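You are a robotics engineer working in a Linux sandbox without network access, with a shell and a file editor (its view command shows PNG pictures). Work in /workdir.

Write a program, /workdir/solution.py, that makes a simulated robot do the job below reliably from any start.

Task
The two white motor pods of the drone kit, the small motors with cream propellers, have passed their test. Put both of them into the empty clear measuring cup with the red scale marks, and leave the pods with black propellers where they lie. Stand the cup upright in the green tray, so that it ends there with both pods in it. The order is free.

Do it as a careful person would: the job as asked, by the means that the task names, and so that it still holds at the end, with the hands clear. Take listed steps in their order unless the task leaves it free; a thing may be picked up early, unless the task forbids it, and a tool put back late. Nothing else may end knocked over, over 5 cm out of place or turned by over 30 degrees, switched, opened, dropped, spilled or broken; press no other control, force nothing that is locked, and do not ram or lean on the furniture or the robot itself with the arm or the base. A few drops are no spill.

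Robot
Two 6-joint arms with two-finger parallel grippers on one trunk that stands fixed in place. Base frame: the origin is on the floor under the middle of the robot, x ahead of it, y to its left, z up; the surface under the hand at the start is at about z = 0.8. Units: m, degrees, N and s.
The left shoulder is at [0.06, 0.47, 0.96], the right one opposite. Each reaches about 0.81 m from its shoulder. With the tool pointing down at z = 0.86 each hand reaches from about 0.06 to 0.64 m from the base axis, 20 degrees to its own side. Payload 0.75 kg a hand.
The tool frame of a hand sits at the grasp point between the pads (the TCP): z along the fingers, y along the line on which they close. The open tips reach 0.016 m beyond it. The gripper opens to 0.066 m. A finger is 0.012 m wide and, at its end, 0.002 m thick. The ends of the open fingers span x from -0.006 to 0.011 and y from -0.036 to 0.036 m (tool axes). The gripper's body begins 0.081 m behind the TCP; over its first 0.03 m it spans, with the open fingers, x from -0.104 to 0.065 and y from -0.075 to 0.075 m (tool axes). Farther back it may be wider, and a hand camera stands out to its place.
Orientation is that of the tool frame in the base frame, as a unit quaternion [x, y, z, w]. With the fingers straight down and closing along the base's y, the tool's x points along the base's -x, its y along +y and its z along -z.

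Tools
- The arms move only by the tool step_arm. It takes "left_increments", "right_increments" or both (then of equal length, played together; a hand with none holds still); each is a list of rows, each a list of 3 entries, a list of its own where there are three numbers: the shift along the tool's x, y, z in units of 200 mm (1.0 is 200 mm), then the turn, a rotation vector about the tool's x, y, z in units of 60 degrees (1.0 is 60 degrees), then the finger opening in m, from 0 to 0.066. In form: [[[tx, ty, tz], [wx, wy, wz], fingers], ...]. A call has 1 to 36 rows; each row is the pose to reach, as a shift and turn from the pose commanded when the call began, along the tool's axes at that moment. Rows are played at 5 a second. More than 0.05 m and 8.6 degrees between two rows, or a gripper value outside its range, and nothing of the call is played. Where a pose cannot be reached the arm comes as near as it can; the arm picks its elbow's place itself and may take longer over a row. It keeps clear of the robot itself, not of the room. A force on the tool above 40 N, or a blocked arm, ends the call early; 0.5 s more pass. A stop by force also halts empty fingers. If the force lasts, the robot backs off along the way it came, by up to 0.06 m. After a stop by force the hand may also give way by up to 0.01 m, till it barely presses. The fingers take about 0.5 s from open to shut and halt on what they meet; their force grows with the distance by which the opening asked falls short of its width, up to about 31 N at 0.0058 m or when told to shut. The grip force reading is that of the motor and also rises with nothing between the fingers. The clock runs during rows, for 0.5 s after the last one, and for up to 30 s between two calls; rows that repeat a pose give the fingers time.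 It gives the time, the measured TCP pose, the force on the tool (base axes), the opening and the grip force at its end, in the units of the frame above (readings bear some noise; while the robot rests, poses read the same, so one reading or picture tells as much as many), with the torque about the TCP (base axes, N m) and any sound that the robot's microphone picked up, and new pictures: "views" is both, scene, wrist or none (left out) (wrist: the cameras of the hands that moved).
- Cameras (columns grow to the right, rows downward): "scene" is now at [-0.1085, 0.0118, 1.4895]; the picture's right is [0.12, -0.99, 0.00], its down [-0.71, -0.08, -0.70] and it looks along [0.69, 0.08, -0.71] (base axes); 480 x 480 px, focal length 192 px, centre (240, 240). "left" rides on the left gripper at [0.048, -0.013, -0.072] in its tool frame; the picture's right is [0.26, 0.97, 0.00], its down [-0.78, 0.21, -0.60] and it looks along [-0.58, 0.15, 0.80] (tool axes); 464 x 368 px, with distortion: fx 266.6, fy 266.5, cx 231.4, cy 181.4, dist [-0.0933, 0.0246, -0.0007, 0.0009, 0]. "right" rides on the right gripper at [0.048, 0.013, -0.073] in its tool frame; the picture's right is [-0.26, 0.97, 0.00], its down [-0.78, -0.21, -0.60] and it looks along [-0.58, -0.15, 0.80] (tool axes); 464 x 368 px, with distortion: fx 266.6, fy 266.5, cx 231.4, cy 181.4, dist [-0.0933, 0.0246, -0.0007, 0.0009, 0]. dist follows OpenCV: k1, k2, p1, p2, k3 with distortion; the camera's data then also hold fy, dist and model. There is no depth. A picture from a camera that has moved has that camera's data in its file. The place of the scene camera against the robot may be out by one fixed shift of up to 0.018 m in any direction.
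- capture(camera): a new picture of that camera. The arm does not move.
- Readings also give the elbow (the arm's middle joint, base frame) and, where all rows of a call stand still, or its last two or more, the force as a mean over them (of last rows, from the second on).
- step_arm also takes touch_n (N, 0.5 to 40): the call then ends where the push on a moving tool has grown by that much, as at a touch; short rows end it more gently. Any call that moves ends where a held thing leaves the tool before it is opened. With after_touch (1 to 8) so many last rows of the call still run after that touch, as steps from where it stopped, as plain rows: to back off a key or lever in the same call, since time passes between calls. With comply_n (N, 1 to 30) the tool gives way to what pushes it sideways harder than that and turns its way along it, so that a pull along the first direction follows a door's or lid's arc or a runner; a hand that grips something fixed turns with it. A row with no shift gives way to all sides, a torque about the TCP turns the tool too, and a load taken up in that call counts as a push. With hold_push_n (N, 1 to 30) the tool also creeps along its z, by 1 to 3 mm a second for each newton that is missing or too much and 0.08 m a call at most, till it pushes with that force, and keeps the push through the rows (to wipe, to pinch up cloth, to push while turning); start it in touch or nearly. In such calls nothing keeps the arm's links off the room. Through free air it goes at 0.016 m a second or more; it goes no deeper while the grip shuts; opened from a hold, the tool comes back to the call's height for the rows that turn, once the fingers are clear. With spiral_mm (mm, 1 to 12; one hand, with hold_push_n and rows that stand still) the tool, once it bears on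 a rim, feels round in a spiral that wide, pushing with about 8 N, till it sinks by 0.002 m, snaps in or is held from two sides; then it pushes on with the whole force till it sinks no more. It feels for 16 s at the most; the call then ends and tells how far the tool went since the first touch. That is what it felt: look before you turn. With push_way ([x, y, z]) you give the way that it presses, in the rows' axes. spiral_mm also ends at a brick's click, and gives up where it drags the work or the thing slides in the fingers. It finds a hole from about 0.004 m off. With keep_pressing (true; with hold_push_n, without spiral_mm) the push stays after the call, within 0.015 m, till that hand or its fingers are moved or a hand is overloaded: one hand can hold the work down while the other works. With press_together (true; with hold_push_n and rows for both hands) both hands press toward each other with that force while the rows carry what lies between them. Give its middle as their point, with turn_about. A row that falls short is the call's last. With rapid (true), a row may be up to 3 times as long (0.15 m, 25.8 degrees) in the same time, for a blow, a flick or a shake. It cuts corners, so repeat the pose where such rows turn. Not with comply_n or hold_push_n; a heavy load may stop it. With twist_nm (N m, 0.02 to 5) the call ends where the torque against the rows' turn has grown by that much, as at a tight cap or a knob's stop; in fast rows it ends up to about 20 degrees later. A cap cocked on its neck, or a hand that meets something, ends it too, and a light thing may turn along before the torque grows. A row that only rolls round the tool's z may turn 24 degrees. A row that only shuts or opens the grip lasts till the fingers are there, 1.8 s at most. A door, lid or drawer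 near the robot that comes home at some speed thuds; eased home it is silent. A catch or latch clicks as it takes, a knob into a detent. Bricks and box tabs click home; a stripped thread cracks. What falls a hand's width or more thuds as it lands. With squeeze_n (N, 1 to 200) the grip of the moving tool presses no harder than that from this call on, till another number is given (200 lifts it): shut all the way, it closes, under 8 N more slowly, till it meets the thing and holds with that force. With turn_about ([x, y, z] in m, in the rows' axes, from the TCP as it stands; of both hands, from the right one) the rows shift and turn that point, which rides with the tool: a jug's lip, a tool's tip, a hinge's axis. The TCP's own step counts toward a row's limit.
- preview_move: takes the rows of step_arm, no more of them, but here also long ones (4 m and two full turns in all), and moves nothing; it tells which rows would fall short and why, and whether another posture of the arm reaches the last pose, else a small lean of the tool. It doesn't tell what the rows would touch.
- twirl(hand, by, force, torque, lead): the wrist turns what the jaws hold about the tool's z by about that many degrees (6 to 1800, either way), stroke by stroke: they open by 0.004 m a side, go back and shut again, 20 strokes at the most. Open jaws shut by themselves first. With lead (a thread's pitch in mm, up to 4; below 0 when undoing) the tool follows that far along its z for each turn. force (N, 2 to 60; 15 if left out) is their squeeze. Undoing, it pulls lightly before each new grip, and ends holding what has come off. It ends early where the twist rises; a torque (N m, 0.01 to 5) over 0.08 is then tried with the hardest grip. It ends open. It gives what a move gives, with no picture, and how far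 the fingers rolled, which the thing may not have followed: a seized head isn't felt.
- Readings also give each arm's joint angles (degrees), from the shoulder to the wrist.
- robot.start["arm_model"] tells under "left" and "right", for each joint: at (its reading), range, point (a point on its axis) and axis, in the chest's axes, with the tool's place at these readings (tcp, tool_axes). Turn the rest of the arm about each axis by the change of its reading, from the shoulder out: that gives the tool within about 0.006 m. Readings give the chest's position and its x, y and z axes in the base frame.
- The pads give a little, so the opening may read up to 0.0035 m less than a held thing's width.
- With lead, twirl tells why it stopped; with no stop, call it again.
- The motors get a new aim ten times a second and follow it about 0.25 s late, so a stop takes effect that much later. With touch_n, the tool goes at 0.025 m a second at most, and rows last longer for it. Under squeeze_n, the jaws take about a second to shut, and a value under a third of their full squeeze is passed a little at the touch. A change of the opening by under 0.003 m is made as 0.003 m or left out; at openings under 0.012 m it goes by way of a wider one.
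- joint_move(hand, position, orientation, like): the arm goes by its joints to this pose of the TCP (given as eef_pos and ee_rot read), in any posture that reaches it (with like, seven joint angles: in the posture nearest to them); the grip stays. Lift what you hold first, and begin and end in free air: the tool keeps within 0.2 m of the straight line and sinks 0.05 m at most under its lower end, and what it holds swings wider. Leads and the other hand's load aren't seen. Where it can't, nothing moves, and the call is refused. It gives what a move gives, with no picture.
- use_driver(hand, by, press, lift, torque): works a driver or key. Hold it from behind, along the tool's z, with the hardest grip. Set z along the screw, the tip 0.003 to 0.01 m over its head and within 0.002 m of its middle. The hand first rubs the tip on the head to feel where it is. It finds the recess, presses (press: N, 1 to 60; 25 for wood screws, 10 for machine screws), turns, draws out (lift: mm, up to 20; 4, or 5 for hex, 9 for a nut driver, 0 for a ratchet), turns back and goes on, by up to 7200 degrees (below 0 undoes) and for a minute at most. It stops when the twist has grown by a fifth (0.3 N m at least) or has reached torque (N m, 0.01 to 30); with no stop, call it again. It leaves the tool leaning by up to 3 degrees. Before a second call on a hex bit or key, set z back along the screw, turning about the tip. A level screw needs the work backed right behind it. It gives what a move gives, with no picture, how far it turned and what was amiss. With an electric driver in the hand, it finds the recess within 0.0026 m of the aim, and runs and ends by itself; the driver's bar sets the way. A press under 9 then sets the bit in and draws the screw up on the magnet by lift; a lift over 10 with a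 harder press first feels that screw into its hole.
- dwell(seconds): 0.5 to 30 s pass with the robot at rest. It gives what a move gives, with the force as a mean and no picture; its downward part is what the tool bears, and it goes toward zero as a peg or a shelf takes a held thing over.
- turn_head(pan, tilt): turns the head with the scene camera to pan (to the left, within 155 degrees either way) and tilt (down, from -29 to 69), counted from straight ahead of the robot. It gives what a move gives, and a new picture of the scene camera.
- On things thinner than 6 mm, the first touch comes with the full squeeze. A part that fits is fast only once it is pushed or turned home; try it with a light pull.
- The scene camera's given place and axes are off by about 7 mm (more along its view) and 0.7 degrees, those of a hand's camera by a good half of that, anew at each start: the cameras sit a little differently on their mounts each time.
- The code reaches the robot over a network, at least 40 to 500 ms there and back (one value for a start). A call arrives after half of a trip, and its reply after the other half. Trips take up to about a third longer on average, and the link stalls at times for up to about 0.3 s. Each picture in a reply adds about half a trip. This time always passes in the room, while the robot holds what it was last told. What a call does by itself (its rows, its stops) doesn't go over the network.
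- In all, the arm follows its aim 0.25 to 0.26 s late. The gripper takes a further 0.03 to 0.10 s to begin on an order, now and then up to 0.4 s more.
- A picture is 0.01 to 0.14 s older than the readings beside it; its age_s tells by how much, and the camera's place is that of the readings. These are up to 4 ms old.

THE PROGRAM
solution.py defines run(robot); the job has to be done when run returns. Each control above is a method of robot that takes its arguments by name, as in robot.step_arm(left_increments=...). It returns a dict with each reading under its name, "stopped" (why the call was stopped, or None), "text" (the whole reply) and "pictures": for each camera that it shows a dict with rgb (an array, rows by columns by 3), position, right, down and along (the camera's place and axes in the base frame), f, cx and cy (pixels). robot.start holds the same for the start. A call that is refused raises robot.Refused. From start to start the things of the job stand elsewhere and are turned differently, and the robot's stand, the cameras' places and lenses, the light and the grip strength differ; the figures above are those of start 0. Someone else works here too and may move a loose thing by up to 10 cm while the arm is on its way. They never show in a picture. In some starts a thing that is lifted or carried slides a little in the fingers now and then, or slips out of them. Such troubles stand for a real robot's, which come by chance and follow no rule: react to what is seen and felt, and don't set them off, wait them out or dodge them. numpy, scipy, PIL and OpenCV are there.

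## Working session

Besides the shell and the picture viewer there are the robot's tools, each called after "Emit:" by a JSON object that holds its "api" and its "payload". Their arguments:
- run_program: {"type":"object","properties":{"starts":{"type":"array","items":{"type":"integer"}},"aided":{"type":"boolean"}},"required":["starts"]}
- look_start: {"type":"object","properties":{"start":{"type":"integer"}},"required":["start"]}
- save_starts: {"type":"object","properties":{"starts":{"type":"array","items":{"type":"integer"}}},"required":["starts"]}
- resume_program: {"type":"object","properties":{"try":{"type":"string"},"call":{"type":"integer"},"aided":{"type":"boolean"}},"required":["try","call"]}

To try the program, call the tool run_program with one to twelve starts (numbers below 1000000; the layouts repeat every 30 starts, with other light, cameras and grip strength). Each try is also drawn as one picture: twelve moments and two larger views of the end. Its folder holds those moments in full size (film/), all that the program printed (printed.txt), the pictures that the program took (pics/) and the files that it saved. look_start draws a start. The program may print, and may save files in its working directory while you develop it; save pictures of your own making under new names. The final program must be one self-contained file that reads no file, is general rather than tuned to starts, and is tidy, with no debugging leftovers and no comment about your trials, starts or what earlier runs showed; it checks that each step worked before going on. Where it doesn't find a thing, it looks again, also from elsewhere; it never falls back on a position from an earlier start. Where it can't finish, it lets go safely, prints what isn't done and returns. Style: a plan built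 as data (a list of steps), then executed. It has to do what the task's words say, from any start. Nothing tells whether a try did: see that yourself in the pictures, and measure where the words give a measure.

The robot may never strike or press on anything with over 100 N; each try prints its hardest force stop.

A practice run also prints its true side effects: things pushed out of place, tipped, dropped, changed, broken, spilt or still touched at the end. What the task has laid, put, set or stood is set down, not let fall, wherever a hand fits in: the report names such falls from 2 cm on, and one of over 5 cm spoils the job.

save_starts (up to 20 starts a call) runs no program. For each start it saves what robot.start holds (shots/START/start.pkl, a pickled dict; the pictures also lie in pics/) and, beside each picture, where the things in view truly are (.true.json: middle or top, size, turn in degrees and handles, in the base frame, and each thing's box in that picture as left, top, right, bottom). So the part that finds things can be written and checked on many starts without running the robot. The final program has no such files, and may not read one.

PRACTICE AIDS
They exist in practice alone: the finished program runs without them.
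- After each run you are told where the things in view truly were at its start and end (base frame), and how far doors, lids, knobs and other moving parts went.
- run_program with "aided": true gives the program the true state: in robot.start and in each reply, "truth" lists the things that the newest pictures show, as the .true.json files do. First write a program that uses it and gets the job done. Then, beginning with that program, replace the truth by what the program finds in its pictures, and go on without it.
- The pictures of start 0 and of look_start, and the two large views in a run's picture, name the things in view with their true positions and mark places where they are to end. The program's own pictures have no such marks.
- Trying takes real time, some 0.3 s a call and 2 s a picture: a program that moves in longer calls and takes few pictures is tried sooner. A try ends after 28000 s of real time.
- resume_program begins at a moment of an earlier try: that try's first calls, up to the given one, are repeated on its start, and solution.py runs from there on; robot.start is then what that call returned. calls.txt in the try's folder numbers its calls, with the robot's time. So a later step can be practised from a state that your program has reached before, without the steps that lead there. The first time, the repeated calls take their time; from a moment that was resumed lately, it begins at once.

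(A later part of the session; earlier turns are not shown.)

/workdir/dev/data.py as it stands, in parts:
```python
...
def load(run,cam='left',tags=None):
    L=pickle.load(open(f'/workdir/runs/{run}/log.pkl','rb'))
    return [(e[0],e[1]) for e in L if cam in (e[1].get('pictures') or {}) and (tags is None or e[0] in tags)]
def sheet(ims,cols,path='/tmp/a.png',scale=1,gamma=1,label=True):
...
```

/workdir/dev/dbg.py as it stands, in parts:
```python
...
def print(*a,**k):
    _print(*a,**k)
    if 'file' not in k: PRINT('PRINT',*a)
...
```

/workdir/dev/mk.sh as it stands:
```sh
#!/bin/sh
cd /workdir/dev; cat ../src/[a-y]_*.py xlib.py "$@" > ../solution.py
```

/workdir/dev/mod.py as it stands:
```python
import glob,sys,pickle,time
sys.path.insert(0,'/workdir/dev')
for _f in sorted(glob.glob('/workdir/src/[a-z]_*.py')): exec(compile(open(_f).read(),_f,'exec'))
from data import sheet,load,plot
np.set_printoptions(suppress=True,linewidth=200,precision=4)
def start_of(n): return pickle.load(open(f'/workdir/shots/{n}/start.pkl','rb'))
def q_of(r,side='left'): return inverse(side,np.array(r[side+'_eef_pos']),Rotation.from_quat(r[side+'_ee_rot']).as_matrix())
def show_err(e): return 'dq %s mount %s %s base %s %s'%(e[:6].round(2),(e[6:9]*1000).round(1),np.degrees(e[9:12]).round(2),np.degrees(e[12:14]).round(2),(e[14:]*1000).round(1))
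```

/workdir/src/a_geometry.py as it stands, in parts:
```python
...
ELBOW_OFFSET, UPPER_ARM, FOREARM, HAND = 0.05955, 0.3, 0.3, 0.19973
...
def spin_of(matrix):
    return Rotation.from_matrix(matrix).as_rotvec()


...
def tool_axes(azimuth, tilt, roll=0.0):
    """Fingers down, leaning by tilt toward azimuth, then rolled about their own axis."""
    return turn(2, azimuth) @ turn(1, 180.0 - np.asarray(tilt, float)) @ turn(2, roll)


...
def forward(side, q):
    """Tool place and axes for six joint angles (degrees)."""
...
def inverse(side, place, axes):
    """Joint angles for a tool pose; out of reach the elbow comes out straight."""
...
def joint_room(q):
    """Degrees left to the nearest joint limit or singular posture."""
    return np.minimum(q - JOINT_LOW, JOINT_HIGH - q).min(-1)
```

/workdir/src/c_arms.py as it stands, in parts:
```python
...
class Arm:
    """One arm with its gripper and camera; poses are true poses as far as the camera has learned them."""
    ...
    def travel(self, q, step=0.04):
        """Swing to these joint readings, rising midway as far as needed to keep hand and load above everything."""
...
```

```bash
cd /workdir; grep -n "" runs/016_start41/out.txt | sed -n '1,200p' | cut -c1-260 | awk 'NR>55' | head -120
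```

```text
56:      TRUE cup [0.227, 0.045, 0.84] 0 [[427.0, 23.0, 21.0], [-8.0, -5.0, 62.0]]
57:153 t344 held <W hub [0.6439 0.0771 0.9149] z [-0.01  1.   -0.08] b 54 s 0.29> was <W hub [0.6435 0.077  0.9143] z [-0.01  1.   -0.1 ] b 54 s 0.00>
58:      hub err(tool) [-0.8  2.4 -1.1] axis err [ 0.2 -0.  -0.1] q [ 41.  51.  40. -33.  55.  56.]
59:153 t344 STEP put it into the cup as well
60:157 t353 held <W hub [0.2464 0.0507 0.9391] z [ 0.39 -0.03  0.92] b 54 s 0.36 mid [  1.  -1. 126.] com [ 10.   7. 123.] up [ 0.27 -0.27  0.92]> was <W hub [0.2466 0.0492 0.9394] z [ 0.37 -0.02  0.93] b 54 s 0.00 mid [  1.  -3. 126.] com [ 10.   5. 123.] up 
61:      hub err(tool) [ 0.6 -1.4  2.2] axis err [-1.1 -0.   0.3] q [  86.    5.  137. -126.   47.   75.]
62:157 t353 side [-0.0018 -0.0029  0.    ] 0.1375 [-0.0534 -0.0932  0.    ] 0.2242
63:163 t362 held <W hub [0.2489 0.0542 0.8949] z [0.45 0.05 0.89] b 54 s 0.36 mid [ 3.  1. 84.] com [11.  9. 80.] up [ 0.37 -0.26  0.89]> was <W hub [0.249  0.0532 0.8947] z [0.44 0.04 0.9 ] b 54 s 0.00 mid [ 3.  0. 84.] com [11.  8. 80.] up [ 0.37 -0.25  0.9 
64:      hub err(tool) [ 0.  -1.4  2.2] axis err [-1.   0.   0.7] q [  85.   13.  139. -136.   54.   94.]
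65:163 t362 side [-0.0007  0.0007  0.    ] 0.3554 [-0.0008  0.0013  0.    ] 0.3342
66:167 t367 release <W hub [0.2502 0.0539 0.8858] z [0.45 0.05 0.89] b 54 s 0.00 mid [ 4.  1. 75.] com [12.  8. 71.] up [ 0.37 -0.25  0.89]> 
67:      TRUE cup [0.227, 0.045, 0.84] 0 [[3.0, -3.0, 75.0], [-7.0, -5.0, 62.0]]
68:      hub err(tool) [-0.6 -1.5  2.5] axis err [-1.2  0.   0.4] q [  85.   15.  139. -137.   55.   96.]
69:170 t375 STEP find the cup and see what is in it
70:182 t402 cup [0.2308 0.0429 0.8   ] 0.7002 lately [0.2308 0.0427 0.8   ] 0.5701
71:182 t402 contents 
72:      <W hub [0.2518 0.0525 0.8823] z [ 0.39 -0.    0.92] b 44 s 0.43 mid [ 3.  1. 70.] com [12.  8. 67.] up [ 0.31 -0.23  0.92]>
73:      <W hub [0.2212 0.0526 0.8813] z [0.24 0.02 0.97] b 8 s 0.34 mid [-9. -5. 62.] com [-13.   6.  64.] up [-0.07 -0.23  0.97]>
74:      TRUE cup [0.228, 0.045, 0.84] 0 [[1.0, -1.0, 70.0], [-8.0, -5.0, 62.0]]
75:182 t402 STEP find the green tray
76:191 t433 tray [ 0.3871 -0.1947  0.8   ] 84 0.8502
77:191 t433 STEP take hold of the cup
78:199 t454 before grasp [ 0.0717 -0.015   0.    ] 0.2109 ['0.01984', '-0.002196']
79:SHORT 202 force: 0.0
80:right_joint angles: [4.9, 8.3, 0.0, 73.5, 0.0, 98.9, 50.1]
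81:right_elbow: [0.1619, -0.461, 1.2479]
82:left joints allow a turn about the tool's z of: [0.0, -20.0]
83:chest position: [-0.0, 0.0001, 0.9598]
84:chest axes: [[1.0, 0.0, 0.0], [0.0, 1.0, 0.0], [0.0, 0.0, 1.0]]
85:head pan, tilt: [-6.3, 56.8]
86:SHORT 203 force: 0.0
87:right_joint angles: [4.9, 8.3, 0.0, 73.5, 0.0, 98.9, 50.1]
88:right_elbow: [0.1619, -0.461, 1.2479]
89:left joints allow a turn about the tool's z of: [0.0, -20.0]
90:chest position: [-0.0, 0.0001, 0.9598]
91:chest axes: [[1.0, 0.0, 0.0], [0.0, 1.0, 0.0], [0.0, 0.0, 1.0]]
92:head pan, tilt: [-6.3, 56.8]
93:SHORT 204 force: 0.1
94:right_joint angles: [4.9, 8.3, 0.0, 73.5, 0.0, 98.9, 50.1]
95:right_elbow: [0.1619, -0.461, 1.2479]
96:left joints allow a turn about the tool's z of: [0.0, -20.0]
97:chest position: [-0.0, 0.0001, 0.9598]
98:chest axes: [[1.0, 0.0, 0.0], [0.0, 1.0, 0.0], [0.0, 0.0, 1.0]]
99:head pan, tilt: [-6.3, 56.8]
100:206 t467 shut on cup 0.0535 9.9
101:      TRUE cup [0.227, 0.044, 0.84] 0 [[1.0, -1.0, 70.0], [-8.0, -5.0, 62.0]]
102:206 t467 STEP stand the cup in the tray
103:   ## moved 207 measuring cup [0.227, 0.044, 0.84] [0.225, 0.039, 0.883] 1
104:   ## moved 209 measuring cup [0.225, 0.039, 0.884] [0.364, -0.164, 0.887] 1
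105:   ## moved 210 measuring cup [0.364, -0.164, 0.887] [0.384, -0.194, 0.888] 1
106:   ## moved 211 measuring cup [0.384, -0.194, 0.888] [0.386, -0.191, 0.883] 1
107:   ## moved 212 measuring cup [0.386, -0.191, 0.883] [0.385, -0.192, 0.88] 1
108:   ## moved 214 measuring cup [0.385, -0.192, 0.879] [0.386, -0.191, 0.876] 1
109:   ## moved 216 measuring cup [0.386, -0.191, 0.876] [0.386, -0.192, 0.852] 0
110:   ## moved 217 measuring cup [0.386, -0.192, 0.852] [0.386, -0.192, 0.844] 0
111:   ## moved 220 measuring cup [0.387, -0.192, 0.844] [0.378, -0.196, 0.844] 0
112:221 t496 STEP find the cup and see what is in it
113:232 t514 cup [ 0.3945 -0.1238  0.803 ] 0.4231 lately [ 0.4095 -0.1264  0.803 ] 0.4027
114:232 t514 cup by pods [ 0.3945 -0.1238  0.803 ] 0.4231 []
115:PRINT Trying to find the cup and see what is in it: the cup is not to be seen.
116:232 t514 STEP look over the bench
117:252 t558 STEP find the cup and see what is in it
118:265 t592 cup [ 0.3401 -0.1625  0.8   ] 0.444 lately [ 0.4129 -0.1451  0.8   ] 0.3405
119:265 t592 cup by pods [ 0.3795 -0.202   0.8   ] 0.3341 
120:      <W hub [ 0.3713 -0.1879  0.8855] z [ 0.2  -0.08  0.98] b 6 s 0.57>
121:      <W hub [ 0.3999 -0.1982  0.8863] z [ 0.34 -0.11  0.94] b 46 s 0.53>
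122:      <W hub [ 0.371  -0.1884  0.8825] z [-0.32 -0.1  -0.94] b -16 s 0.35>
123:      <W hub [ 0.3709 -0.1902  0.8836] z [-0.22  0.01 -0.97] b -30 s 0.31>
124:PRINT Trying to find the cup and see what is in it: the cup has been moved.
125:265 t592 STEP find the cup and see what is in it
126:STOPPED 266 stopped in row 5 (left hand): the force on the tool passed its limit at 40 N (the readings are from after the stop); the commanded pose is now the measured one
127:STOPPED 267 stopped in row 5 (left hand): the force on the tool passed its limit at 40 N (the readings are from after the stop); the commanded pose is now the measured one
128:STOPPED 268 stopped in row 4 (left hand): the force on the tool passed its limit at 40 N (the readings are from after the stop); the commanded pose is now the measured one
129:STOPPED 269 stopped in row 4 (left hand): the force on the tool passed its limit at 40 N (the readings are from after the stop); the commanded pose is now the measured one
130:STOPPED 270 stopped in row 6 (left hand): the force on the tool passed its limit at 40 N (the readings are from after the stop); the commanded pose is now the measured one
131:STOPPED 271 stopped in row 5 (left hand): the force on the tool passed its limit at 40 N (the readings are from after the stop); the commanded pose is now the measured one
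132:STOPPED 272 stopped in row 7 (left hand): the force on the tool passed its limit at 40 N (the readings are from after the stop); the commanded pose is now the measured one
133:STOPPED 273 stopped in row 5 (left hand): the force on the tool passed its limit at 40 N (the readings are from after the stop); the commanded pose is now the measured one
134:STOPPED 274 stopped in row 3 (left hand): the force on the tool passed its limit at 40 N (the readings are from after the stop); the commanded pose is now the measured one
135:STOPPED 275 stopped in row 6 (left hand): the force on the tool passed its limit at 40 N (the readings are from after the stop); the commanded pose is now the measured one
136:STOPPED 276 stopped in row 4 (left hand): the force on the tool passed its limit at 40 N (the readings are from after the stop); the commanded pose is now the measured one
137:STOPPED 277 stopped in row 5 (left hand): the force on the tool passed its limit at 40 N (the readings are from after the stop); the commanded pose is now the measured one
138:STOPPED 278 stopped in row 12 (left hand): the force on the tool passed its limit at 40 N (the readings are from after the stop); the commanded pose is now the measured one
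139:STOPPED 285 stopped in row 3 (left hand): the force on the tool passed its limit at 40 N (the readings are from after the stop); the commanded pose is now the measured one
140:291 t640 cup [ 0.3776 -0.1211  0.803 ] 0.4311 lately [ 0.4097 -0.1266  0.803 ] 0.381
141:291 t640 cup by pods [ 0.3776 -0.1211  0.803 ] 0.4311 []
142:PRINT Trying to find the cup and see what is in it: the cup is not to be seen.
143:291 t640 STEP look over the bench
144:311 t684 STEP find the cup and see what is in it
145:324 t715 cup [0.586  0.0721 0.8   ] 0.4063 lately [0.6015 0.0731 0.8   ] 0.472
146:324 t715 cup by pods [0.586  0.0721 0.8   ] 0.4063 []
147:PRINT Trying to find the cup and see what is in it: the cup is not to be seen.
148:324 t715 STEP look over the bench
149:342 t748 STEP find the cup and see what is in it
150:354 t774 cup [0.5991 0.0741 0.8   ] 0.3919 lately [0.6043 0.0728 0.8   ] 0.403
151:354 t774 cup by pods [0.5991 0.0741 0.8   ] 0.3919 []
152:PRINT Trying to find the cup and see what is in it: the cup is not to be seen.
153:354 t774 STEP look over the bench
154:372 t808 STEP find the cup and see what is in it
155:385 t841 cup [ 0.3444 -0.1572  0.8   ] 0.4741 lately [ 0.3443 -0.1616  0.8   ] 0.3392
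156:385 t841 cup by pods [ 0.383  -0.1999  0.8   ] 0.3292 
157:      <W hub [ 0.3755 -0.1853  0.8857] z [ 0.2  -0.07  0.98] b 6 s 0.60>
158:      <W hub [ 0.4042 -0.196   0.886 ] z [ 0.34 -0.11  0.93] b 44 s 0.54>
159:      <W hub [ 0.3756 -0.1861  0.8826] z [-0.33 -0.11 -0.94] b -20 s 0.37>
160:PRINT Trying to find the cup and see what is in it: the cup has been moved.
161:385 t841 STEP find the cup and see what is in it
162:STOPPED 386 stopped in row 4 (left hand): the force on the tool passed its limit at 40 N (the readings are from after the stop); the commanded pose is now the measured one
163:STOPPED 387 stopped in row 10 (left hand): the force on the tool passed its limit at 40 N (the readings are from after the stop); the commanded pose is now the measured one
164:STOPPED 388 stopped in row 5 (left hand): the force on the tool passed its limit at 40 N (the readings are from after the stop); the commanded pose is now the measured one
165:STOPPED 389 stopped in row 3 (left hand): the force on the tool passed its limit at 40 N (the readings are from after the stop); the commanded pose is now the measured one
166:STOPPED 390 stopped in row 6 (left hand): the force on the tool passed its limit at 40 N (the readings are from after the stop); the commanded pose is now the measured one
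167:STOPPED 391 stopped in row 5 (left hand): the force on the tool passed its limit at 40 N (the readings are from after the stop); the commanded pose is now the measured one
168:STOPPED 392 stopped in row 5 (left hand): the force on the tool passed its limit at 40 N (the readings are from after the stop); the commanded pose is now the measured one
169:STOPPED 393 stopped in row 8 (left hand): the force on the tool passed its limit at 40 N (the readings are from after the stop); the commanded pose is now the measured one
170:STOPPED 394 stopped in row 7 (left hand): the force on the tool passed its limit at 40 N (the readings are from after the stop); the commanded pose is now the measured one
171:STOPPED 401 stopped in row 3 (left hand): the force on the tool passed its limit at 40 N (the readings are from after the stop); the commanded pose is now the measured one
172:407 t883 cup [ 0.4162 -0.1213  0.803 ] 0.4107 lately [ 0.4126 -0.1234  0.803 ] 0.4058
173:407 t883 cup by pods [ 0.4162 -0.1213  0.803 ] 0.4107 []
174:PRINT Trying to find the cup and see what is in it: the cup is not to be seen.
175:PRINT Not done: look over the bench; find the cup and see what is in it; find both white pods; pick up a white pod; put it into the cup; pick up the other white pod; put it into the cup as well; find the green tray; take hold of the cup; stand the cup in t
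```

```bash
cd /workdir/dev; cat lay.py; python lay.py 2>&1 | head -40; ls ../runs/016_start41 ../runs/016_start41/film; sed -n 195,215p ../runs/016_start41/calls.txt | cut -c1-200
```

```text
from mod import *
import json
def things(n):
    T=[]
    for f in glob.glob(f'/workdir/shots/{n}/pics/*.true.json'): T+=json.load(open(f))['things']
    return T
def layout(n):
    T=things(n); g=lambda s:next((t for t in T if t['name']==s),None)
    W={tuple(t['centre']) for t in T if 'white clock' in t['name']}; return g('measuring cup'),g('pass tray'),W,g('build guide')
if __name__=='__main__':
  for n in range(30):
    c,t,W,b=layout(n); d=lambda o:round(float(np.linalg.norm(np.array(o['centre'][:2])-SHOULDER['left'][:2])),2)
    print(n,'cup',c and c['centre'][:2],c and d(c),'tray',t['centre'][:2],d(t),t['yaw'],'shift',b and (np.array(b['centre'][:2])-[.56,.24]).round(2),'bright',int(start_of(n)['pictures']['left']['rgb'].mean()))
0 cup [0.315, 0.273] 0.32 tray [0.319, -0.116] 0.64 153.0 shift [0. 0.] bright 73
1 cup [0.384, 0.245] 0.39 tray [0.313, -0.108] 0.63 149.0 shift [ 0.05 -0.05] bright 89
2 cup [0.402, 0.049] 0.54 tray [0.261, -0.111] 0.61 73.0 shift [ 0.  -0.1] bright 79
3 cup [0.241, 0.231] 0.3 tray [0.403, -0.12] 0.68 46.0 shift [0. 0.] bright 83
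4 cup [0.409, 0.111] 0.5 tray [0.319, -0.179] 0.7 36.0 shift [ 0.05 -0.05] bright 93
5 cup [0.321, 0.16] 0.41 tray [0.28, -0.006] 0.52 -98.0 shift [ 0.   -0.05] bright 92
6 cup [0.288, 0.18] 0.37 tray [0.359, 0.022] 0.54 -41.0 shift [0.05 0.  ] bright 79
7 cup [0.353, 0.25] 0.37 tray [0.356, -0.114] 0.65 18.0 shift [0. 0.] bright 73
8 cup [0.418, 0.187] 0.46 tray [0.307, -0.05] 0.58 52.0 shift [0. 0.] bright 84
9 cup [0.395, 0.281] 0.38 tray [0.347, -0.142] 0.68 100.0 shift None bright 97
10 cup [0.414, 0.01] 0.58 tray [0.267, -0.1] 0.61 13.0 shift [ 0.  -0.1] bright 94
11 cup [0.227, 0.045] 0.46 tray [0.388, -0.19] 0.74 -97.0 shift None bright 72
12 cup [0.248, 0.001] 0.51 tray [0.347, -0.128] 0.66 -59.0 shift [ 0.  -0.1] bright 90
13 cup [0.232, 0.078] 0.43 tray [0.425, -0.144] 0.71 121.0 shift [ 0.   -0.05] bright 93
14 cup [0.443, 0.131] 0.51 tray [0.306, 0.015] 0.52 -145.0 shift [0.05 0.  ] bright 105
15 cup [0.397, -0.015] 0.59 tray [0.356, -0.193] 0.73 -28.0 shift None bright 87
16 cup [0.307, -0.01] 0.54 tray [0.463, -0.077] 0.68 -174.0 shift [ 0.05 -0.05] bright 82
17 cup [0.306, 0.142] 0.41 tray [0.334, -0.035] 0.57 -124.0 shift [ 0.   -0.05] bright 88
18 cup [0.396, 0.15] 0.46 tray [0.298, -0.018] 0.54 -5.0 shift [ 0.   -0.05] bright 97
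19 cup [0.28, 0.162] 0.38 tray [0.273, -0.132] 0.64 -103.0 shift [ 0.  -0.1] bright 84
20 cup [0.277, 0.161] 0.38 tray [0.335, -0.083] 0.62 -16.0 shift [ 0.   -0.05] bright 78
Traceback (most recent call last):
  File "/workdir/dev/lay.py", line 13, in <module>
    print(n,'cup',c and c['centre'][:2],c and d(c),'tray',t['centre'][:2],d(t),t['yaw'],'shift',b and (np.array(b['centre'][:2])-[.56,.24]).round(2),'bright',int(start_of(n)['pictures']['left']['rgb'].mean()))
                                                          ~^^^^^^^^^^
TypeError: 'NoneType' object is not subscriptable
../runs/016_start41:
calls.txt
eye.pkl
film
film.png
log.pkl
out.txt
pics
printed.txt
solution.py
start.pkl

../runs/016_start41/film:
00_0s.png
01_29s.png
02_69s.png
03_103s.png
04_154s.png
05_197s.png
06_276s.png
07_350s.png
08_494s.png
09_615s.png
10_815s.png
11_883s.png
195 449.9 s step_arm
196 451.3 s step_arm
197 452.7 s step_arm
198 454.2 s step_arm
199 454.3 s capture
200 457.0 s step_arm
201 459.1 s step_arm
202 460.1 s step_arm
203 461.1 s step_arm
204 462.1 s step_arm
205 463.6 s step_arm
206 467.0 s step_arm
207 469.6 s step_arm
208 469.8 s capture
209 474.9 s step_arm
210 476.5 s step_arm
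211 478.1 s step_arm
212 479.6 s step_arm
213 481.0 s step_arm
214 482.5 s step_arm
215 482.6 s capture
```

```bash
cd /workdir/dev; cat > t3.py <<'E'
from mod import *
L=pickle.load(open(f'../runs/016_start41/log.pkl','rb'))
for i in [200,201,202,204,219,220]:
    print(i, L[i-1][0], L[i-1][1]['text'][:1100] if i==202 else '', q_of(L[i-1][1]).round(1), L[i-1][1]['left_eef_pos'], L[i-1][1]['left_ft_force'])
for i in range(262,292):
    r=L[i-1][1]
    if 'left_eef_pos' in r: print(i,L[i-1][0],q_of(r).round(1),r['left_eef_pos'],r['left_ft_force'],r['left_moment'],bool(r['stopped']))
E
python t3.py
```

```text
200 step_arm  [  90.2   24.7  125.7 -105.5   54.8  150.5] [0.2155, 0.0471, 0.868] [-1.3, 13.1, 6.8]
201 step_arm  [  88.4   26.8  122.8 -107.2   54.2  150.7] [0.227, 0.0338, 0.866] [-3.7, 16.0, 11.8]
202 step_arm t: 460.1
left_eef_pos: [0.2278, 0.0328, 0.8662]
left_ee_rot: [0.207, 0.804, -0.165, 0.532]
left_ft_force: [-2.1, -2.2, 8.0]
left_moment: [0.24, 0.46, 0.14]
left_grip_width: 0.0658
left_finger_force: 0.0
left_joint angles: [88.3, 26.8, 0.0, 122.8, -107.7, 54.2, 151.2]
left_elbow: [0.0659, 0.2819, 1.201]
left hand out of reach, approached as far as the arm can: row 2 (row 2: the arm would meet the robot's body; short by 0.004 m and 0.0 degrees)
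right_eef_pos: [0.4553, -0.4359, 1.0912]
right_ee_rot: [0.385, 0.923, -0.003, -0.005]
right_ft_force: [0.4, -0.7, -0.6]
right_moment: [-0.01, 0.0, -0.01]
right_grip_width: 0.0659
right_finger_force: 0.0
right_joint angles: [4.9, 8.3, 0.0, 73.5, 0.0, 98.9, 50.1]
right_elbow: [0.1619, -0.461, 1.2479]
left joints allow a turn about the tool's z of: [0.0, -20.0]
chest position: [-0.0, 0.0001, 0.9598]
chest axes: [[1.0, 0.0, 0.0], [0.0, 1.0, 0.0], [0.0, 0.0, 1.0]]
head pan, tilt: [-6.3, 56.8] [  88.2   26.9  122.8 -107.8   54.2  151.4] [0.2278, 0.0328, 0.8662] [-2.1, -2.2, 8.0]
204 step_arm  [  88.2   26.9  122.8 -107.9   54.2  151.7] [0.2278, 0.033, 0.866] [-0.1, -6.0, 8.9]
219 step_arm  [ 68.5  60.2  51.4 -78.3  18.3  87.1] [0.3889, -0.1961, 0.8652] [-1.5, 1.9, 0.1]
220 step_arm  [  71.3   46.1   73.9 -106.    20.1  116.8] [0.3438, -0.1613, 0.8972] [9.0, -21.7, -10.2]
262 step_arm [ 56.2  44.3  46.2  14.6  49.6 -35.4] [0.4071, -0.1164, 0.9828] [-11.1, 17.0, -1.8] [0.01, 0.17, 0.03] False
263 step_arm [  56.6   48.4   38.7    6.1   55.2 -108.7] [0.4228, -0.1119, 0.9725] [-19.6, 30.9, -6.4] [-0.29, -0.05, 0.07] False
264 step_arm [  56.8   51.7   33.5    1.3   59.1 -152.3] [0.4338, -0.1074, 0.9614] [-21.1, 32.1, -6.6] [-0.33, -0.05, 0.01] False
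266 step_arm [  57.1   50.8   33.5    2.5   58.5 -142.1] [0.4279, -0.1129, 0.9736] [-0.3, 0.7, 1.0] [-0.27, -0.07, 0.01] True
267 step_arm [  56.7   50.5   33.7    2.4   58.1 -137.6] [0.433, -0.1104, 0.9777] [11.3, -19.5, 6.2] [0.2, 0.27, 0.03] True
268 step_arm [  56.3   49.2   34.7    2.8   57.8 -133.9] [0.4352, -0.107, 0.9865] [-9.2, 14.6, -5.3] [-0.32, -0.09, 0.0] True
269 step_arm [  55.9   48.6   35.4    2.3   57.4 -132.4] [0.4394, -0.1034, 0.9892] [-9.1, 13.3, -4.8] [-0.17, -0.25, 0.03] True
270 step_arm [  55.8   47.5   36.3    3.7   56.5 -114.1] [0.4377, -0.1042, 0.9981] [-1.0, 1.4, -0.9] [-0.31, -0.08, 0.05] True
271 step_arm [  55.4   47.1   36.2    4.    56.5 -108. ] [0.4411, -0.1018, 1.0041] [-4.8, 5.8, -2.5] [-0.24, -0.24, 0.08] True
272 step_arm [ 55.1  46.5  36.6   5.   56.  -95.2] [0.4417, -0.1015, 1.0099] [-5.1, 6.5, -3.2] [-0.22, -0.1, 0.07] True
273 step_arm [ 54.6  45.8  36.6   5.2  56.2 -90.9] [0.4451, -0.0976, 1.0169] [-15.8, 21.8, -9.5] [-0.28, -0.13, 0.06] True
274 step_arm [ 54.4  45.1  37.6   5.   55.  -88.9] [0.4478, -0.0965, 1.0199] [-5.2, 6.4, -1.3] [-0.25, -0.05, 0.01] True
275 step_arm [ 54.   44.6  38.3   5.6  54.9 -80.6] [0.4496, -0.0936, 1.0218] [-17.2, 23.0, -10.1] [-0.33, -0.07, 0.05] True
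276 step_arm [ 53.6  44.   38.7   5.6  54.1 -77.7] [0.4539, -0.0912, 1.027] [5.3, -6.3, 3.1] [0.16, 0.08, 0.02] True
277 step_arm [ 53.3  43.2  39.9   6.2  53.3 -67.9] [0.4547, -0.0892, 1.0306] [13.7, -18.0, 7.9] [0.22, 0.26, -0.02] True
278 step_arm [ 53.6  42.4  41.2   8.8  52.1 -39.1] [0.4461, -0.0947, 1.0331] [-15.9, 19.4, -9.8] [-0.28, -0.07, 0.02] True
279 step_arm [55.8 43.2 43.1 16.7 49.  36.7] [0.4111, -0.1237, 1.0215] [-9.0, 13.6, -0.9] [-0.01, -0.15, 0.05] False
280 step_arm [ 58.7  48.   44.9  24.6  45.7 110.2] [0.3702, -0.1549, 0.9639] [-6.2, 10.5, 1.6] [0.02, -0.13, -0.03] False
281 step_arm [ 58.9  48.5  44.9  24.3  45.8 114.2] [0.3688, -0.1552, 0.9583] [-14.7, 25.5, -2.1] [-0.1, -0.01, -0.03] False
283 step_arm [ 57.6  50.6  39.9  25.4  48.4 128.8] [0.3816, -0.1563, 0.9661] [-14.6, 22.2, -1.8] [0.19, -0.01, -0.1] False
285 step_arm [ 58.3  48.8  40.9  21.9  47.2 131.7] [0.3823, -0.1554, 0.9791] [-18.9, 28.4, -5.0] [-0.18, -0.2, 0.12] True
286 step_arm [ 66.1  46.2  50.5  -3.5  36.5 154.1] [0.3508, -0.1684, 0.9535] [14.7, -32.3, 0.3] [0.25, 0.22, -0.01] False
288 step_arm [ 66.2  46.2  50.2  -4.   36.4 155.2] [0.3506, -0.1695, 0.9557] [2.9, -4.7, -5.8] [0.3, 0.22, 0.04] False
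290 step_arm [ 66.3  46.6  48.9  -2.9  37.3 154. ] [0.349, -0.172, 0.9582] [-7.8, 17.1, -0.9] [-0.05, -0.11, 0.01] False
```

View /workdir/runs/016_start41/film.png

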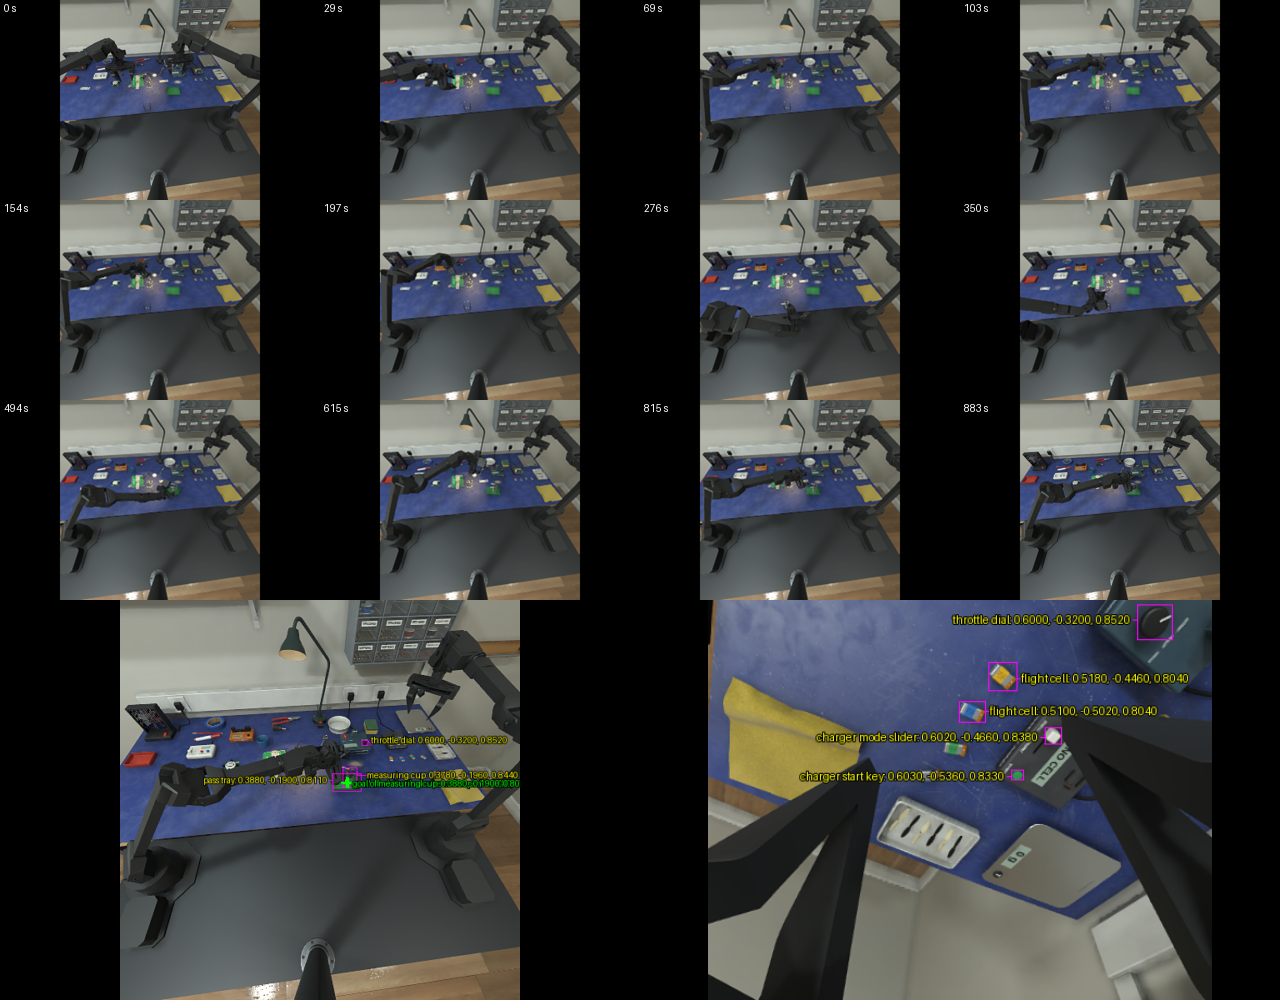

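```bash
cd /workdir/dev; for r in 016_start0 016_start34 016_start41 016_start46 015_start7; do echo $r; grep -E "side|before grasp|## moved" ../runs/$r/out.txt | cut -c1-140 | head -14; done
cat > t4.py <<'E'
from rp import *
import re
ims=[];lab=[]
for run in ['016_start0','016_start34','016_start41','016_start46']:
    L=pickle.load(open(f'../runs/{run}/log.pkl','rb'))
    calls=[int(l.split()[0]) for l in open(f'../runs/{run}/out.txt') if ' side ' in l][:4]
    for c in calls:
        ims.append(L[c-1][1]['pictures']['left']['rgb']); lab.append(f'{run[-2:]} {c}')
sheet(ims,4,label=lab,gamma=0.75,scale=0.95)
E
python t4.py
```

```text
016_start0
0 t0 STEP move the right arm aside
   ## moved 25 measuring cup [0.315, 0.273, 0.84] [0.304, 0.203, 0.84] 0
73 t163 side [0.0025 0.0003 0.    ] 0.2656 [0.052  0.0715 0.    ] 0.1689
79 t173 side [ 0.0012 -0.0003  0.    ] 0.3655 [-0.0022  0.0004  0.    ] 0.3523
161 t386 side [-0.0018 -0.0034  0.    ] 0.3368 [-0.0085 -0.0177  0.    ] 0.3757
169 t399 side [-0.0001  0.0002  0.    ] 0.4021 [-0.0004 -0.0007  0.    ] 0.4078
199 t480 before grasp [0.0018 0.0037 0.    ] 0.2975 ['0.2575', '-0.04374']
   ## moved 203 measuring cup [0.305, 0.202, 0.84] [0.302, 0.203, 0.875] 0
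   ## moved 205 measuring cup [0.302, 0.203, 0.875] [0.315, -0.043, 0.878] 0
   ## moved 206 measuring cup [0.315, -0.043, 0.878] [0.318, -0.114, 0.879] 0
   ## moved 209 measuring cup [0.32, -0.116, 0.88] [0.321, -0.116, 0.851] 1
   ## moved 210 measuring cup [0.321, -0.116, 0.851] [0.32, -0.116, 0.844] 1
016_start34
0 t0 STEP move the right arm aside
70 t165 side [-0.0019 -0.0024  0.    ] 0.3103 [-0.0187 -0.0313  0.    ] 0.4251
77 t177 side [-0.0005  0.0001  0.    ] 0.4054 [-0.0027 -0.0037  0.    ] 0.3829
115 t266 side [-0.003  -0.0005  0.    ] 0.224 [-0.0575  0.0363  0.    ] 0.1951
123 t280 side [-0.0015  0.0008  0.    ] 0.4311 [-0.029  -0.0249  0.    ] 0.2029
154 t361 before grasp [0.001  0.0047 0.    ] 0.4619 ['-0.08192', '-0.06146']
   ## moved 158 measuring cup [0.409, 0.113, 0.84] [0.406, 0.113, 0.873] 0
   ## moved 160 measuring cup [0.406, 0.113, 0.873] [0.337, -0.12, 0.877] 0
   ## moved 161 measuring cup [0.337, -0.12, 0.877] [0.321, -0.176, 0.879] 0
   ## moved 163 measuring cup [0.319, -0.178, 0.879] [0.319, -0.177, 0.875] 1
   ## moved 164 measuring cup [0.319, -0.177, 0.875] [0.323, -0.178, 0.881] 0
   ## moved 165 measuring cup [0.323, -0.178, 0.881] [0.319, -0.179, 0.881] 0
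   ## moved 167 measuring cup [0.319, -0.178, 0.881] [0.32, -0.178, 0.851] 0
   ## moved 168 measuring cup [0.32, -0.178, 0.851] [0.321, -0.178, 0.844] 0
016_start41
0 t0 STEP move the right arm aside
118 t270 side [ 0.0011 -0.0014  0.    ] 0.2388 [ 0.0218 -0.0126  0.    ] 0.3591
123 t278 side [ 0.0026 -0.002   0.    ] 0.3826 [ 0.0058 -0.0033  0.    ] 0.3934
157 t353 side [-0.0018 -0.0029  0.    ] 0.1375 [-0.0534 -0.0932  0.    ] 0.2242
163 t362 side [-0.0007  0.0007  0.    ] 0.3554 [-0.0008  0.0013  0.    ] 0.3342
199 t454 before grasp [ 0.0717 -0.015   0.    ] 0.2109 ['0.01984', '-0.002196']
   ## moved 207 measuring cup [0.227, 0.044, 0.84] [0.225, 0.039, 0.883] 1
   ## moved 209 measuring cup [0.225, 0.039, 0.884] [0.364, -0.164, 0.887] 1
   ## moved 210 measuring cup [0.364, -0.164, 0.887] [0.384, -0.194, 0.888] 1
   ## moved 211 measuring cup [0.384, -0.194, 0.888] [0.386, -0.191, 0.883] 1
   ## moved 212 measuring cup [0.386, -0.191, 0.883] [0.385, -0.192, 0.88] 1
   ## moved 214 measuring cup [0.385, -0.192, 0.879] [0.386, -0.191, 0.876] 1
   ## moved 216 measuring cup [0.386, -0.191, 0.876] [0.386, -0.192, 0.852] 0
   ## moved 217 measuring cup [0.386, -0.192, 0.852] [0.386, -0.192, 0.844] 0
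016_start46
0 t0 STEP move the right arm aside
68 t151 side [-0.0003 -0.0005  0.    ] 0.3342 [-0.0141 -0.0117  0.    ] 0.3853
76 t162 side [-0.0004 -0.0006  0.    ] 0.2328 [0.01   0.0088 0.    ] 0.2885
141 t314 side [0.0008 0.0007 0.    ] 0.0472 [-0.027   0.0083  0.    ] 0.2326
148 t325 side [-0.003  -0.0006  0.    ] 0.1767 [-0.0797 -0.001   0.    ] 0.2968
189 t428 before grasp [0.0001 0.0008 0.    ] 0.3626 ['0.1392', '0.1069']
   ## moved 193 measuring cup [0.307, -0.01, 0.84] [0.308, -0.008, 0.871] 1
   ## moved 195 measuring cup [0.308, -0.008, 0.871] [0.462, -0.077, 0.88] 0
   ## moved 199 measuring cup [0.462, -0.078, 0.88] [0.464, -0.076, 0.852] 0
   ## moved 200 measuring cup [0.464, -0.076, 0.852] [0.464, -0.076, 0.844] 0
015_start7
0 t0 STEP move the right arm aside
64 t148 side [ 0.0025 -0.0008  0.    ] 0.2716 [-0.0087 -0.0004  0.    ] 0.2459
70 t158 side [ 0.0014 -0.0006  0.    ] 0.3117 [ 0.0023 -0.0006  0.    ] 0.3148
110 t250 side [ 0.0006 -0.0016  0.    ] 0.2846 [ 0.0591 -0.0583  0.    ] 0.2643
115 t258 side [ 0.0011 -0.0026  0.    ] 0.3449 [ 0.0779 -0.0807  0.    ] 0.2932
146 t344 before grasp [0.0004 0.004  0.    ] 0.414 ['-0.02922', '-0.04142']
```

View /tmp/a.png

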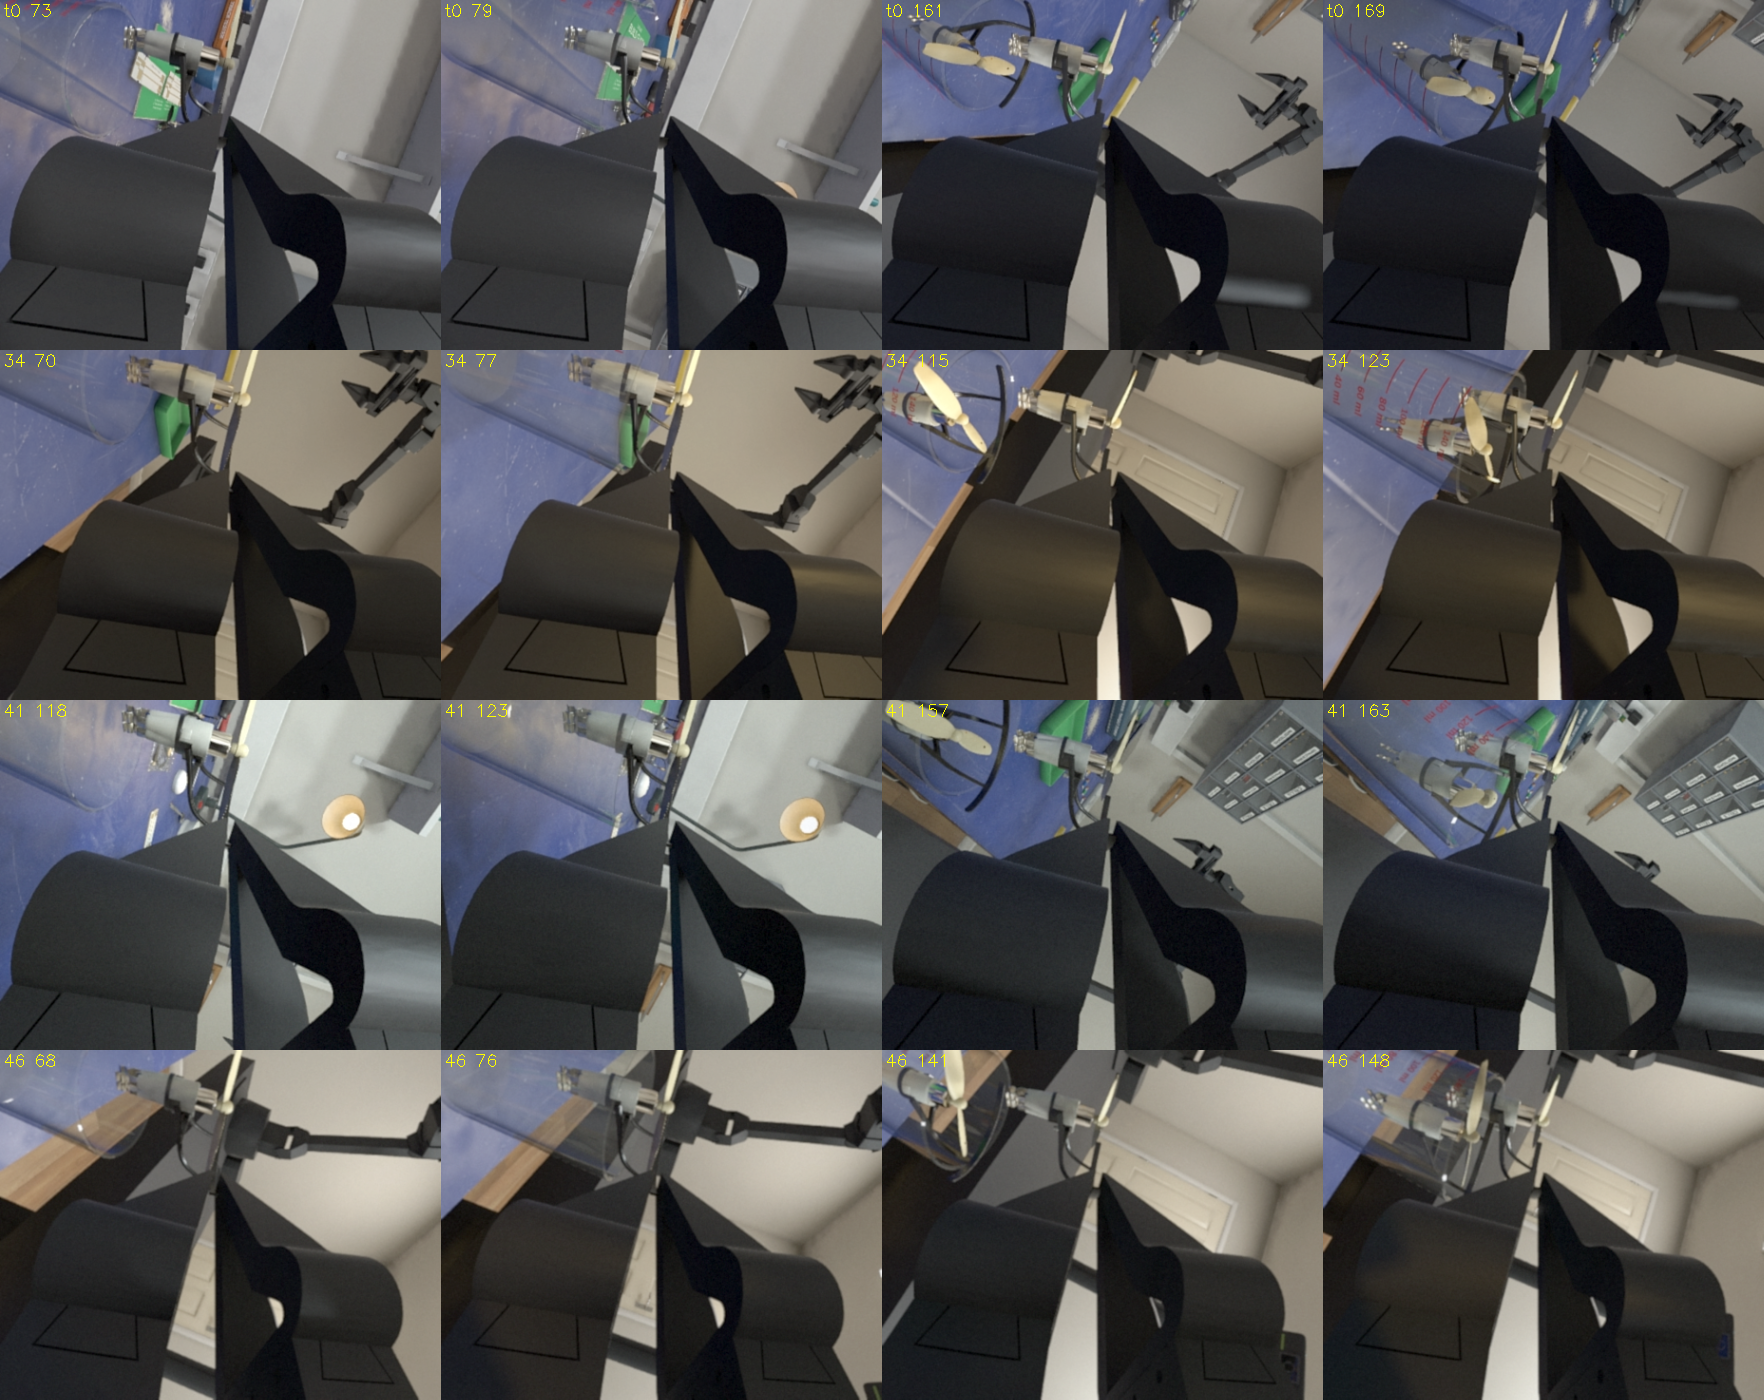

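```bash
cd /workdir/dev; cat > t4.py <<'E'
from rp import *
import re
ims=[];lab=[]
for run in ['016_start0','016_start34','016_start41','016_start46']:
    L=pickle.load(open(f'../runs/{run}/log.pkl','rb'))
    c=[int(l.split()[0]) for l in open(f'../runs/{run}/out.txt') if 'before grasp' in l][0]
    calls=[i+1 for i,e in enumerate(L) if e[0]=='capture' and i+1>=c][:4]
    for c in calls:
        ims.append(L[c-1][1]['pictures']['left']['rgb']); lab.append(f'{run[-2:]} {c}')
sheet(ims,4,label=lab,gamma=0.75,scale=0.8)
E
python t4.py
```

```text
(no output)
```

View /tmp/a.png

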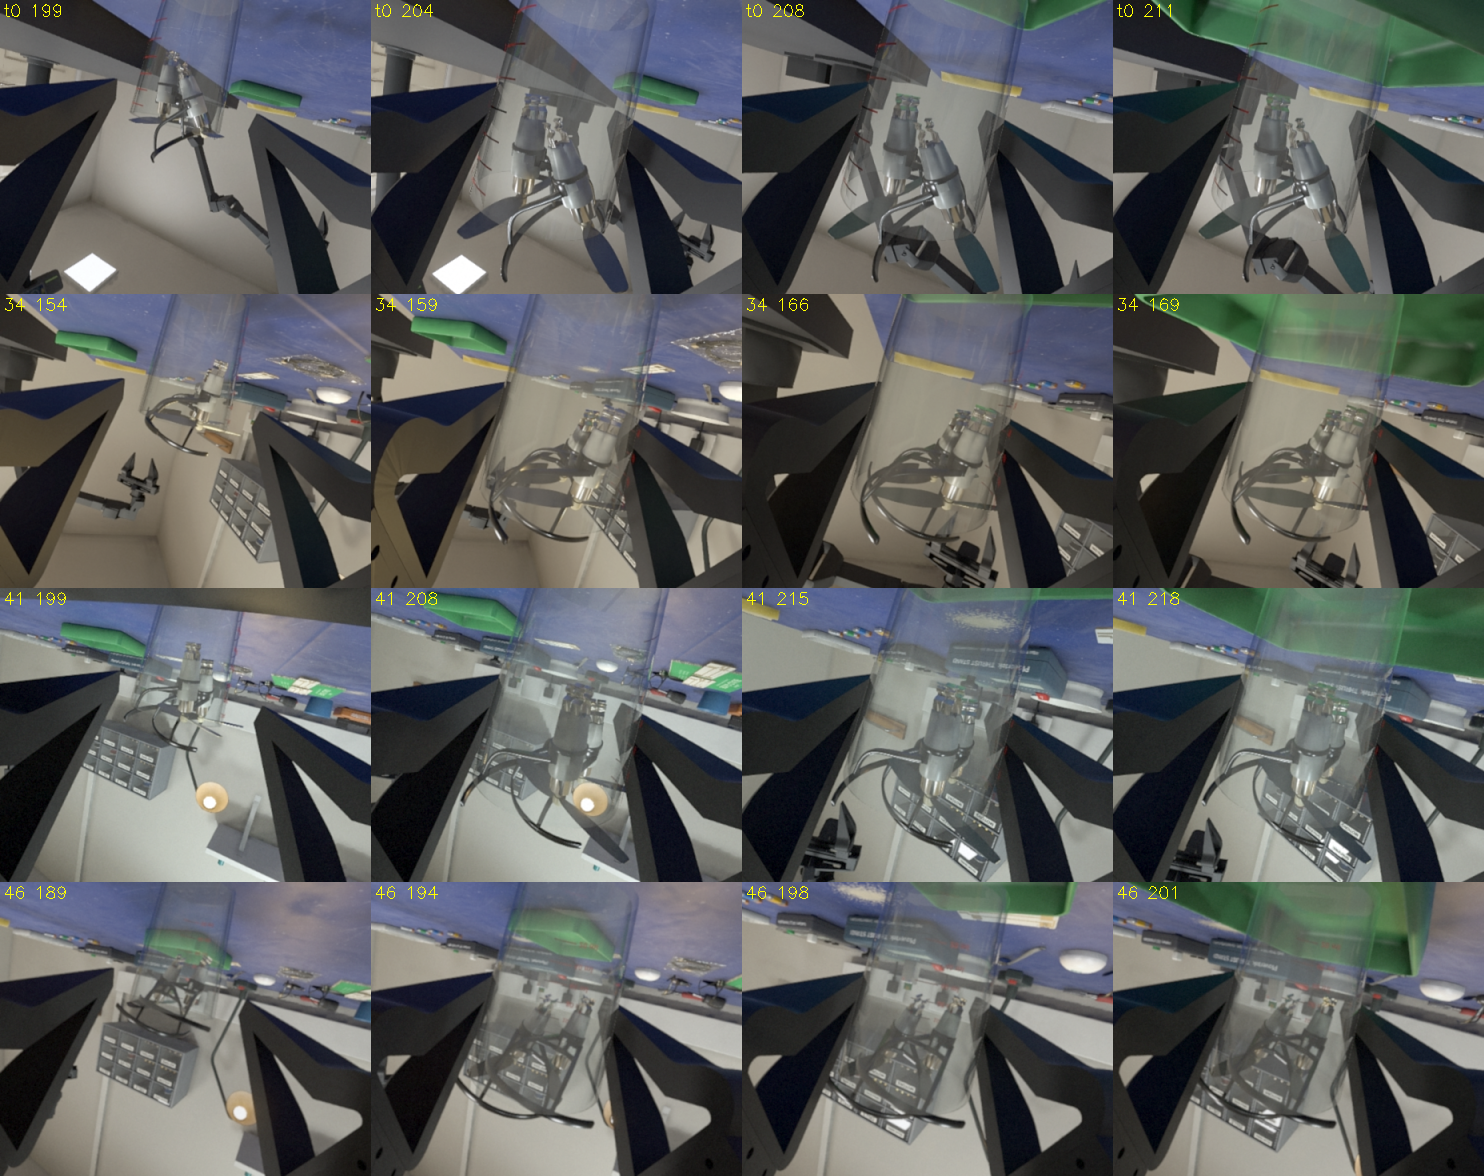

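```bash
cd /workdir/dev; cat > e9.py <<'E'
def run(robot):
    arm=Arm(robot,'left'); other=Arm(robot,'right'); other.travel(np.r_[5.0, other.q[1:]])
    out=[]; rng=np.random.default_rng(0)
    for base in ([70,0,120,-60,60,90],[70,0,120,-60,60,-90]):
        arm.travel(np.array(base,float))
        P,A=forward('left',arm.aim); n=0
        while n<200:
            axes=tool_axes(rng.uniform(-120,60),rng.uniform(20,85),rng.uniform(-180,180))
            wrist=np.array([rng.uniform(-0.02,0.2),rng.uniform(-0.1,0.3),0]); place=wrist+HAND*axes[:,2]; place[2]=rng.uniform(0.85,0.97)
            q=inverse('left',place,axes)
            if joint_room(q)<4 or place[0]<0.13 or abs(q[5]-base[5])>90 or abs(q[3]-base[3])>90: continue
            n+=1
            ps,ax=forward('left',np.linspace(arm.aim,q,7)[1:])
            rows=[[((p-P)@A/0.2).tolist(),(np.degrees(spin_of(A.T@a))/60).tolist(),0.066] for p,a in zip(ps,ax)]
            try: r=robot.preview_move(left_increments=rows)
            except robot.Refused as e: out.append((q,'REFUSED '+str(e),None)); continue
            out.append((q,r['text'],[k for k in r]))
    pickle.dump(out,open('probe.pkl','wb'))
E
./mk.sh e9.py; python - <<'E'
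import pickle
L=pickle.load(open('/workdir/runs/016_start41/log.pkl','rb'))
print(list(L[201][1].keys()))
for i in (202,203,204):
    print([l for l in L[i-1][1]['text'].split('\n') if 'reach' in l], L[i-1][2]['left_increments'][-1])
E
```

```text
['stopped', 'text', 't', 'left_eef_pos', 'left_ee_rot', 'left_ft_force', 'left_moment', 'left_grip_width', 'left_finger_force', 'left_joint angles', 'left_elbow', 'left hand out of reach, approached as far as the arm can', 'right_eef_pos', 'right_ee_rot', 'right_ft_force', 'right_moment', 'right_grip_width', 'right_finger_force', 'right_joint angles', 'right_elbow', "left joints allow a turn about the tool's z of", 'chest position', 'chest axes', 'head pan, tilt', 'truth', 'pictures']
["left hand out of reach, approached as far as the arm can: row 2 (row 2: the arm would meet the robot's body; short by 0.004 m and 0.0 degrees)"] [[0.028144737209487805, 0.03382597309448969, 0.005761436254192998], [-0.006084490055699407, 0.011049252857766473, 0.00939925870722692], 0.066]
["left hand out of reach, approached as far as the arm can: row 2 (row 2: the arm would meet the robot's body; short by 0.005 m and 1.0 degrees)"] [[0.014723599131724005, 0.019300873813722808, 0.005733098921927226], [-0.005890541677206257, 0.008020014459575297, 0.013949306439037202], 0.066]
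["left hand out of reach, approached as far as the arm can: row 2 (row 2: the arm would meet the robot's body; short by 0.006 m and 1.0 degrees)"] [[0.01750232586818358, 0.019521423021966466, 0.0036043146053530545], [-0.009250504554451786, 0.009767060475610542, 0.00442197317842841], 0.066]
```

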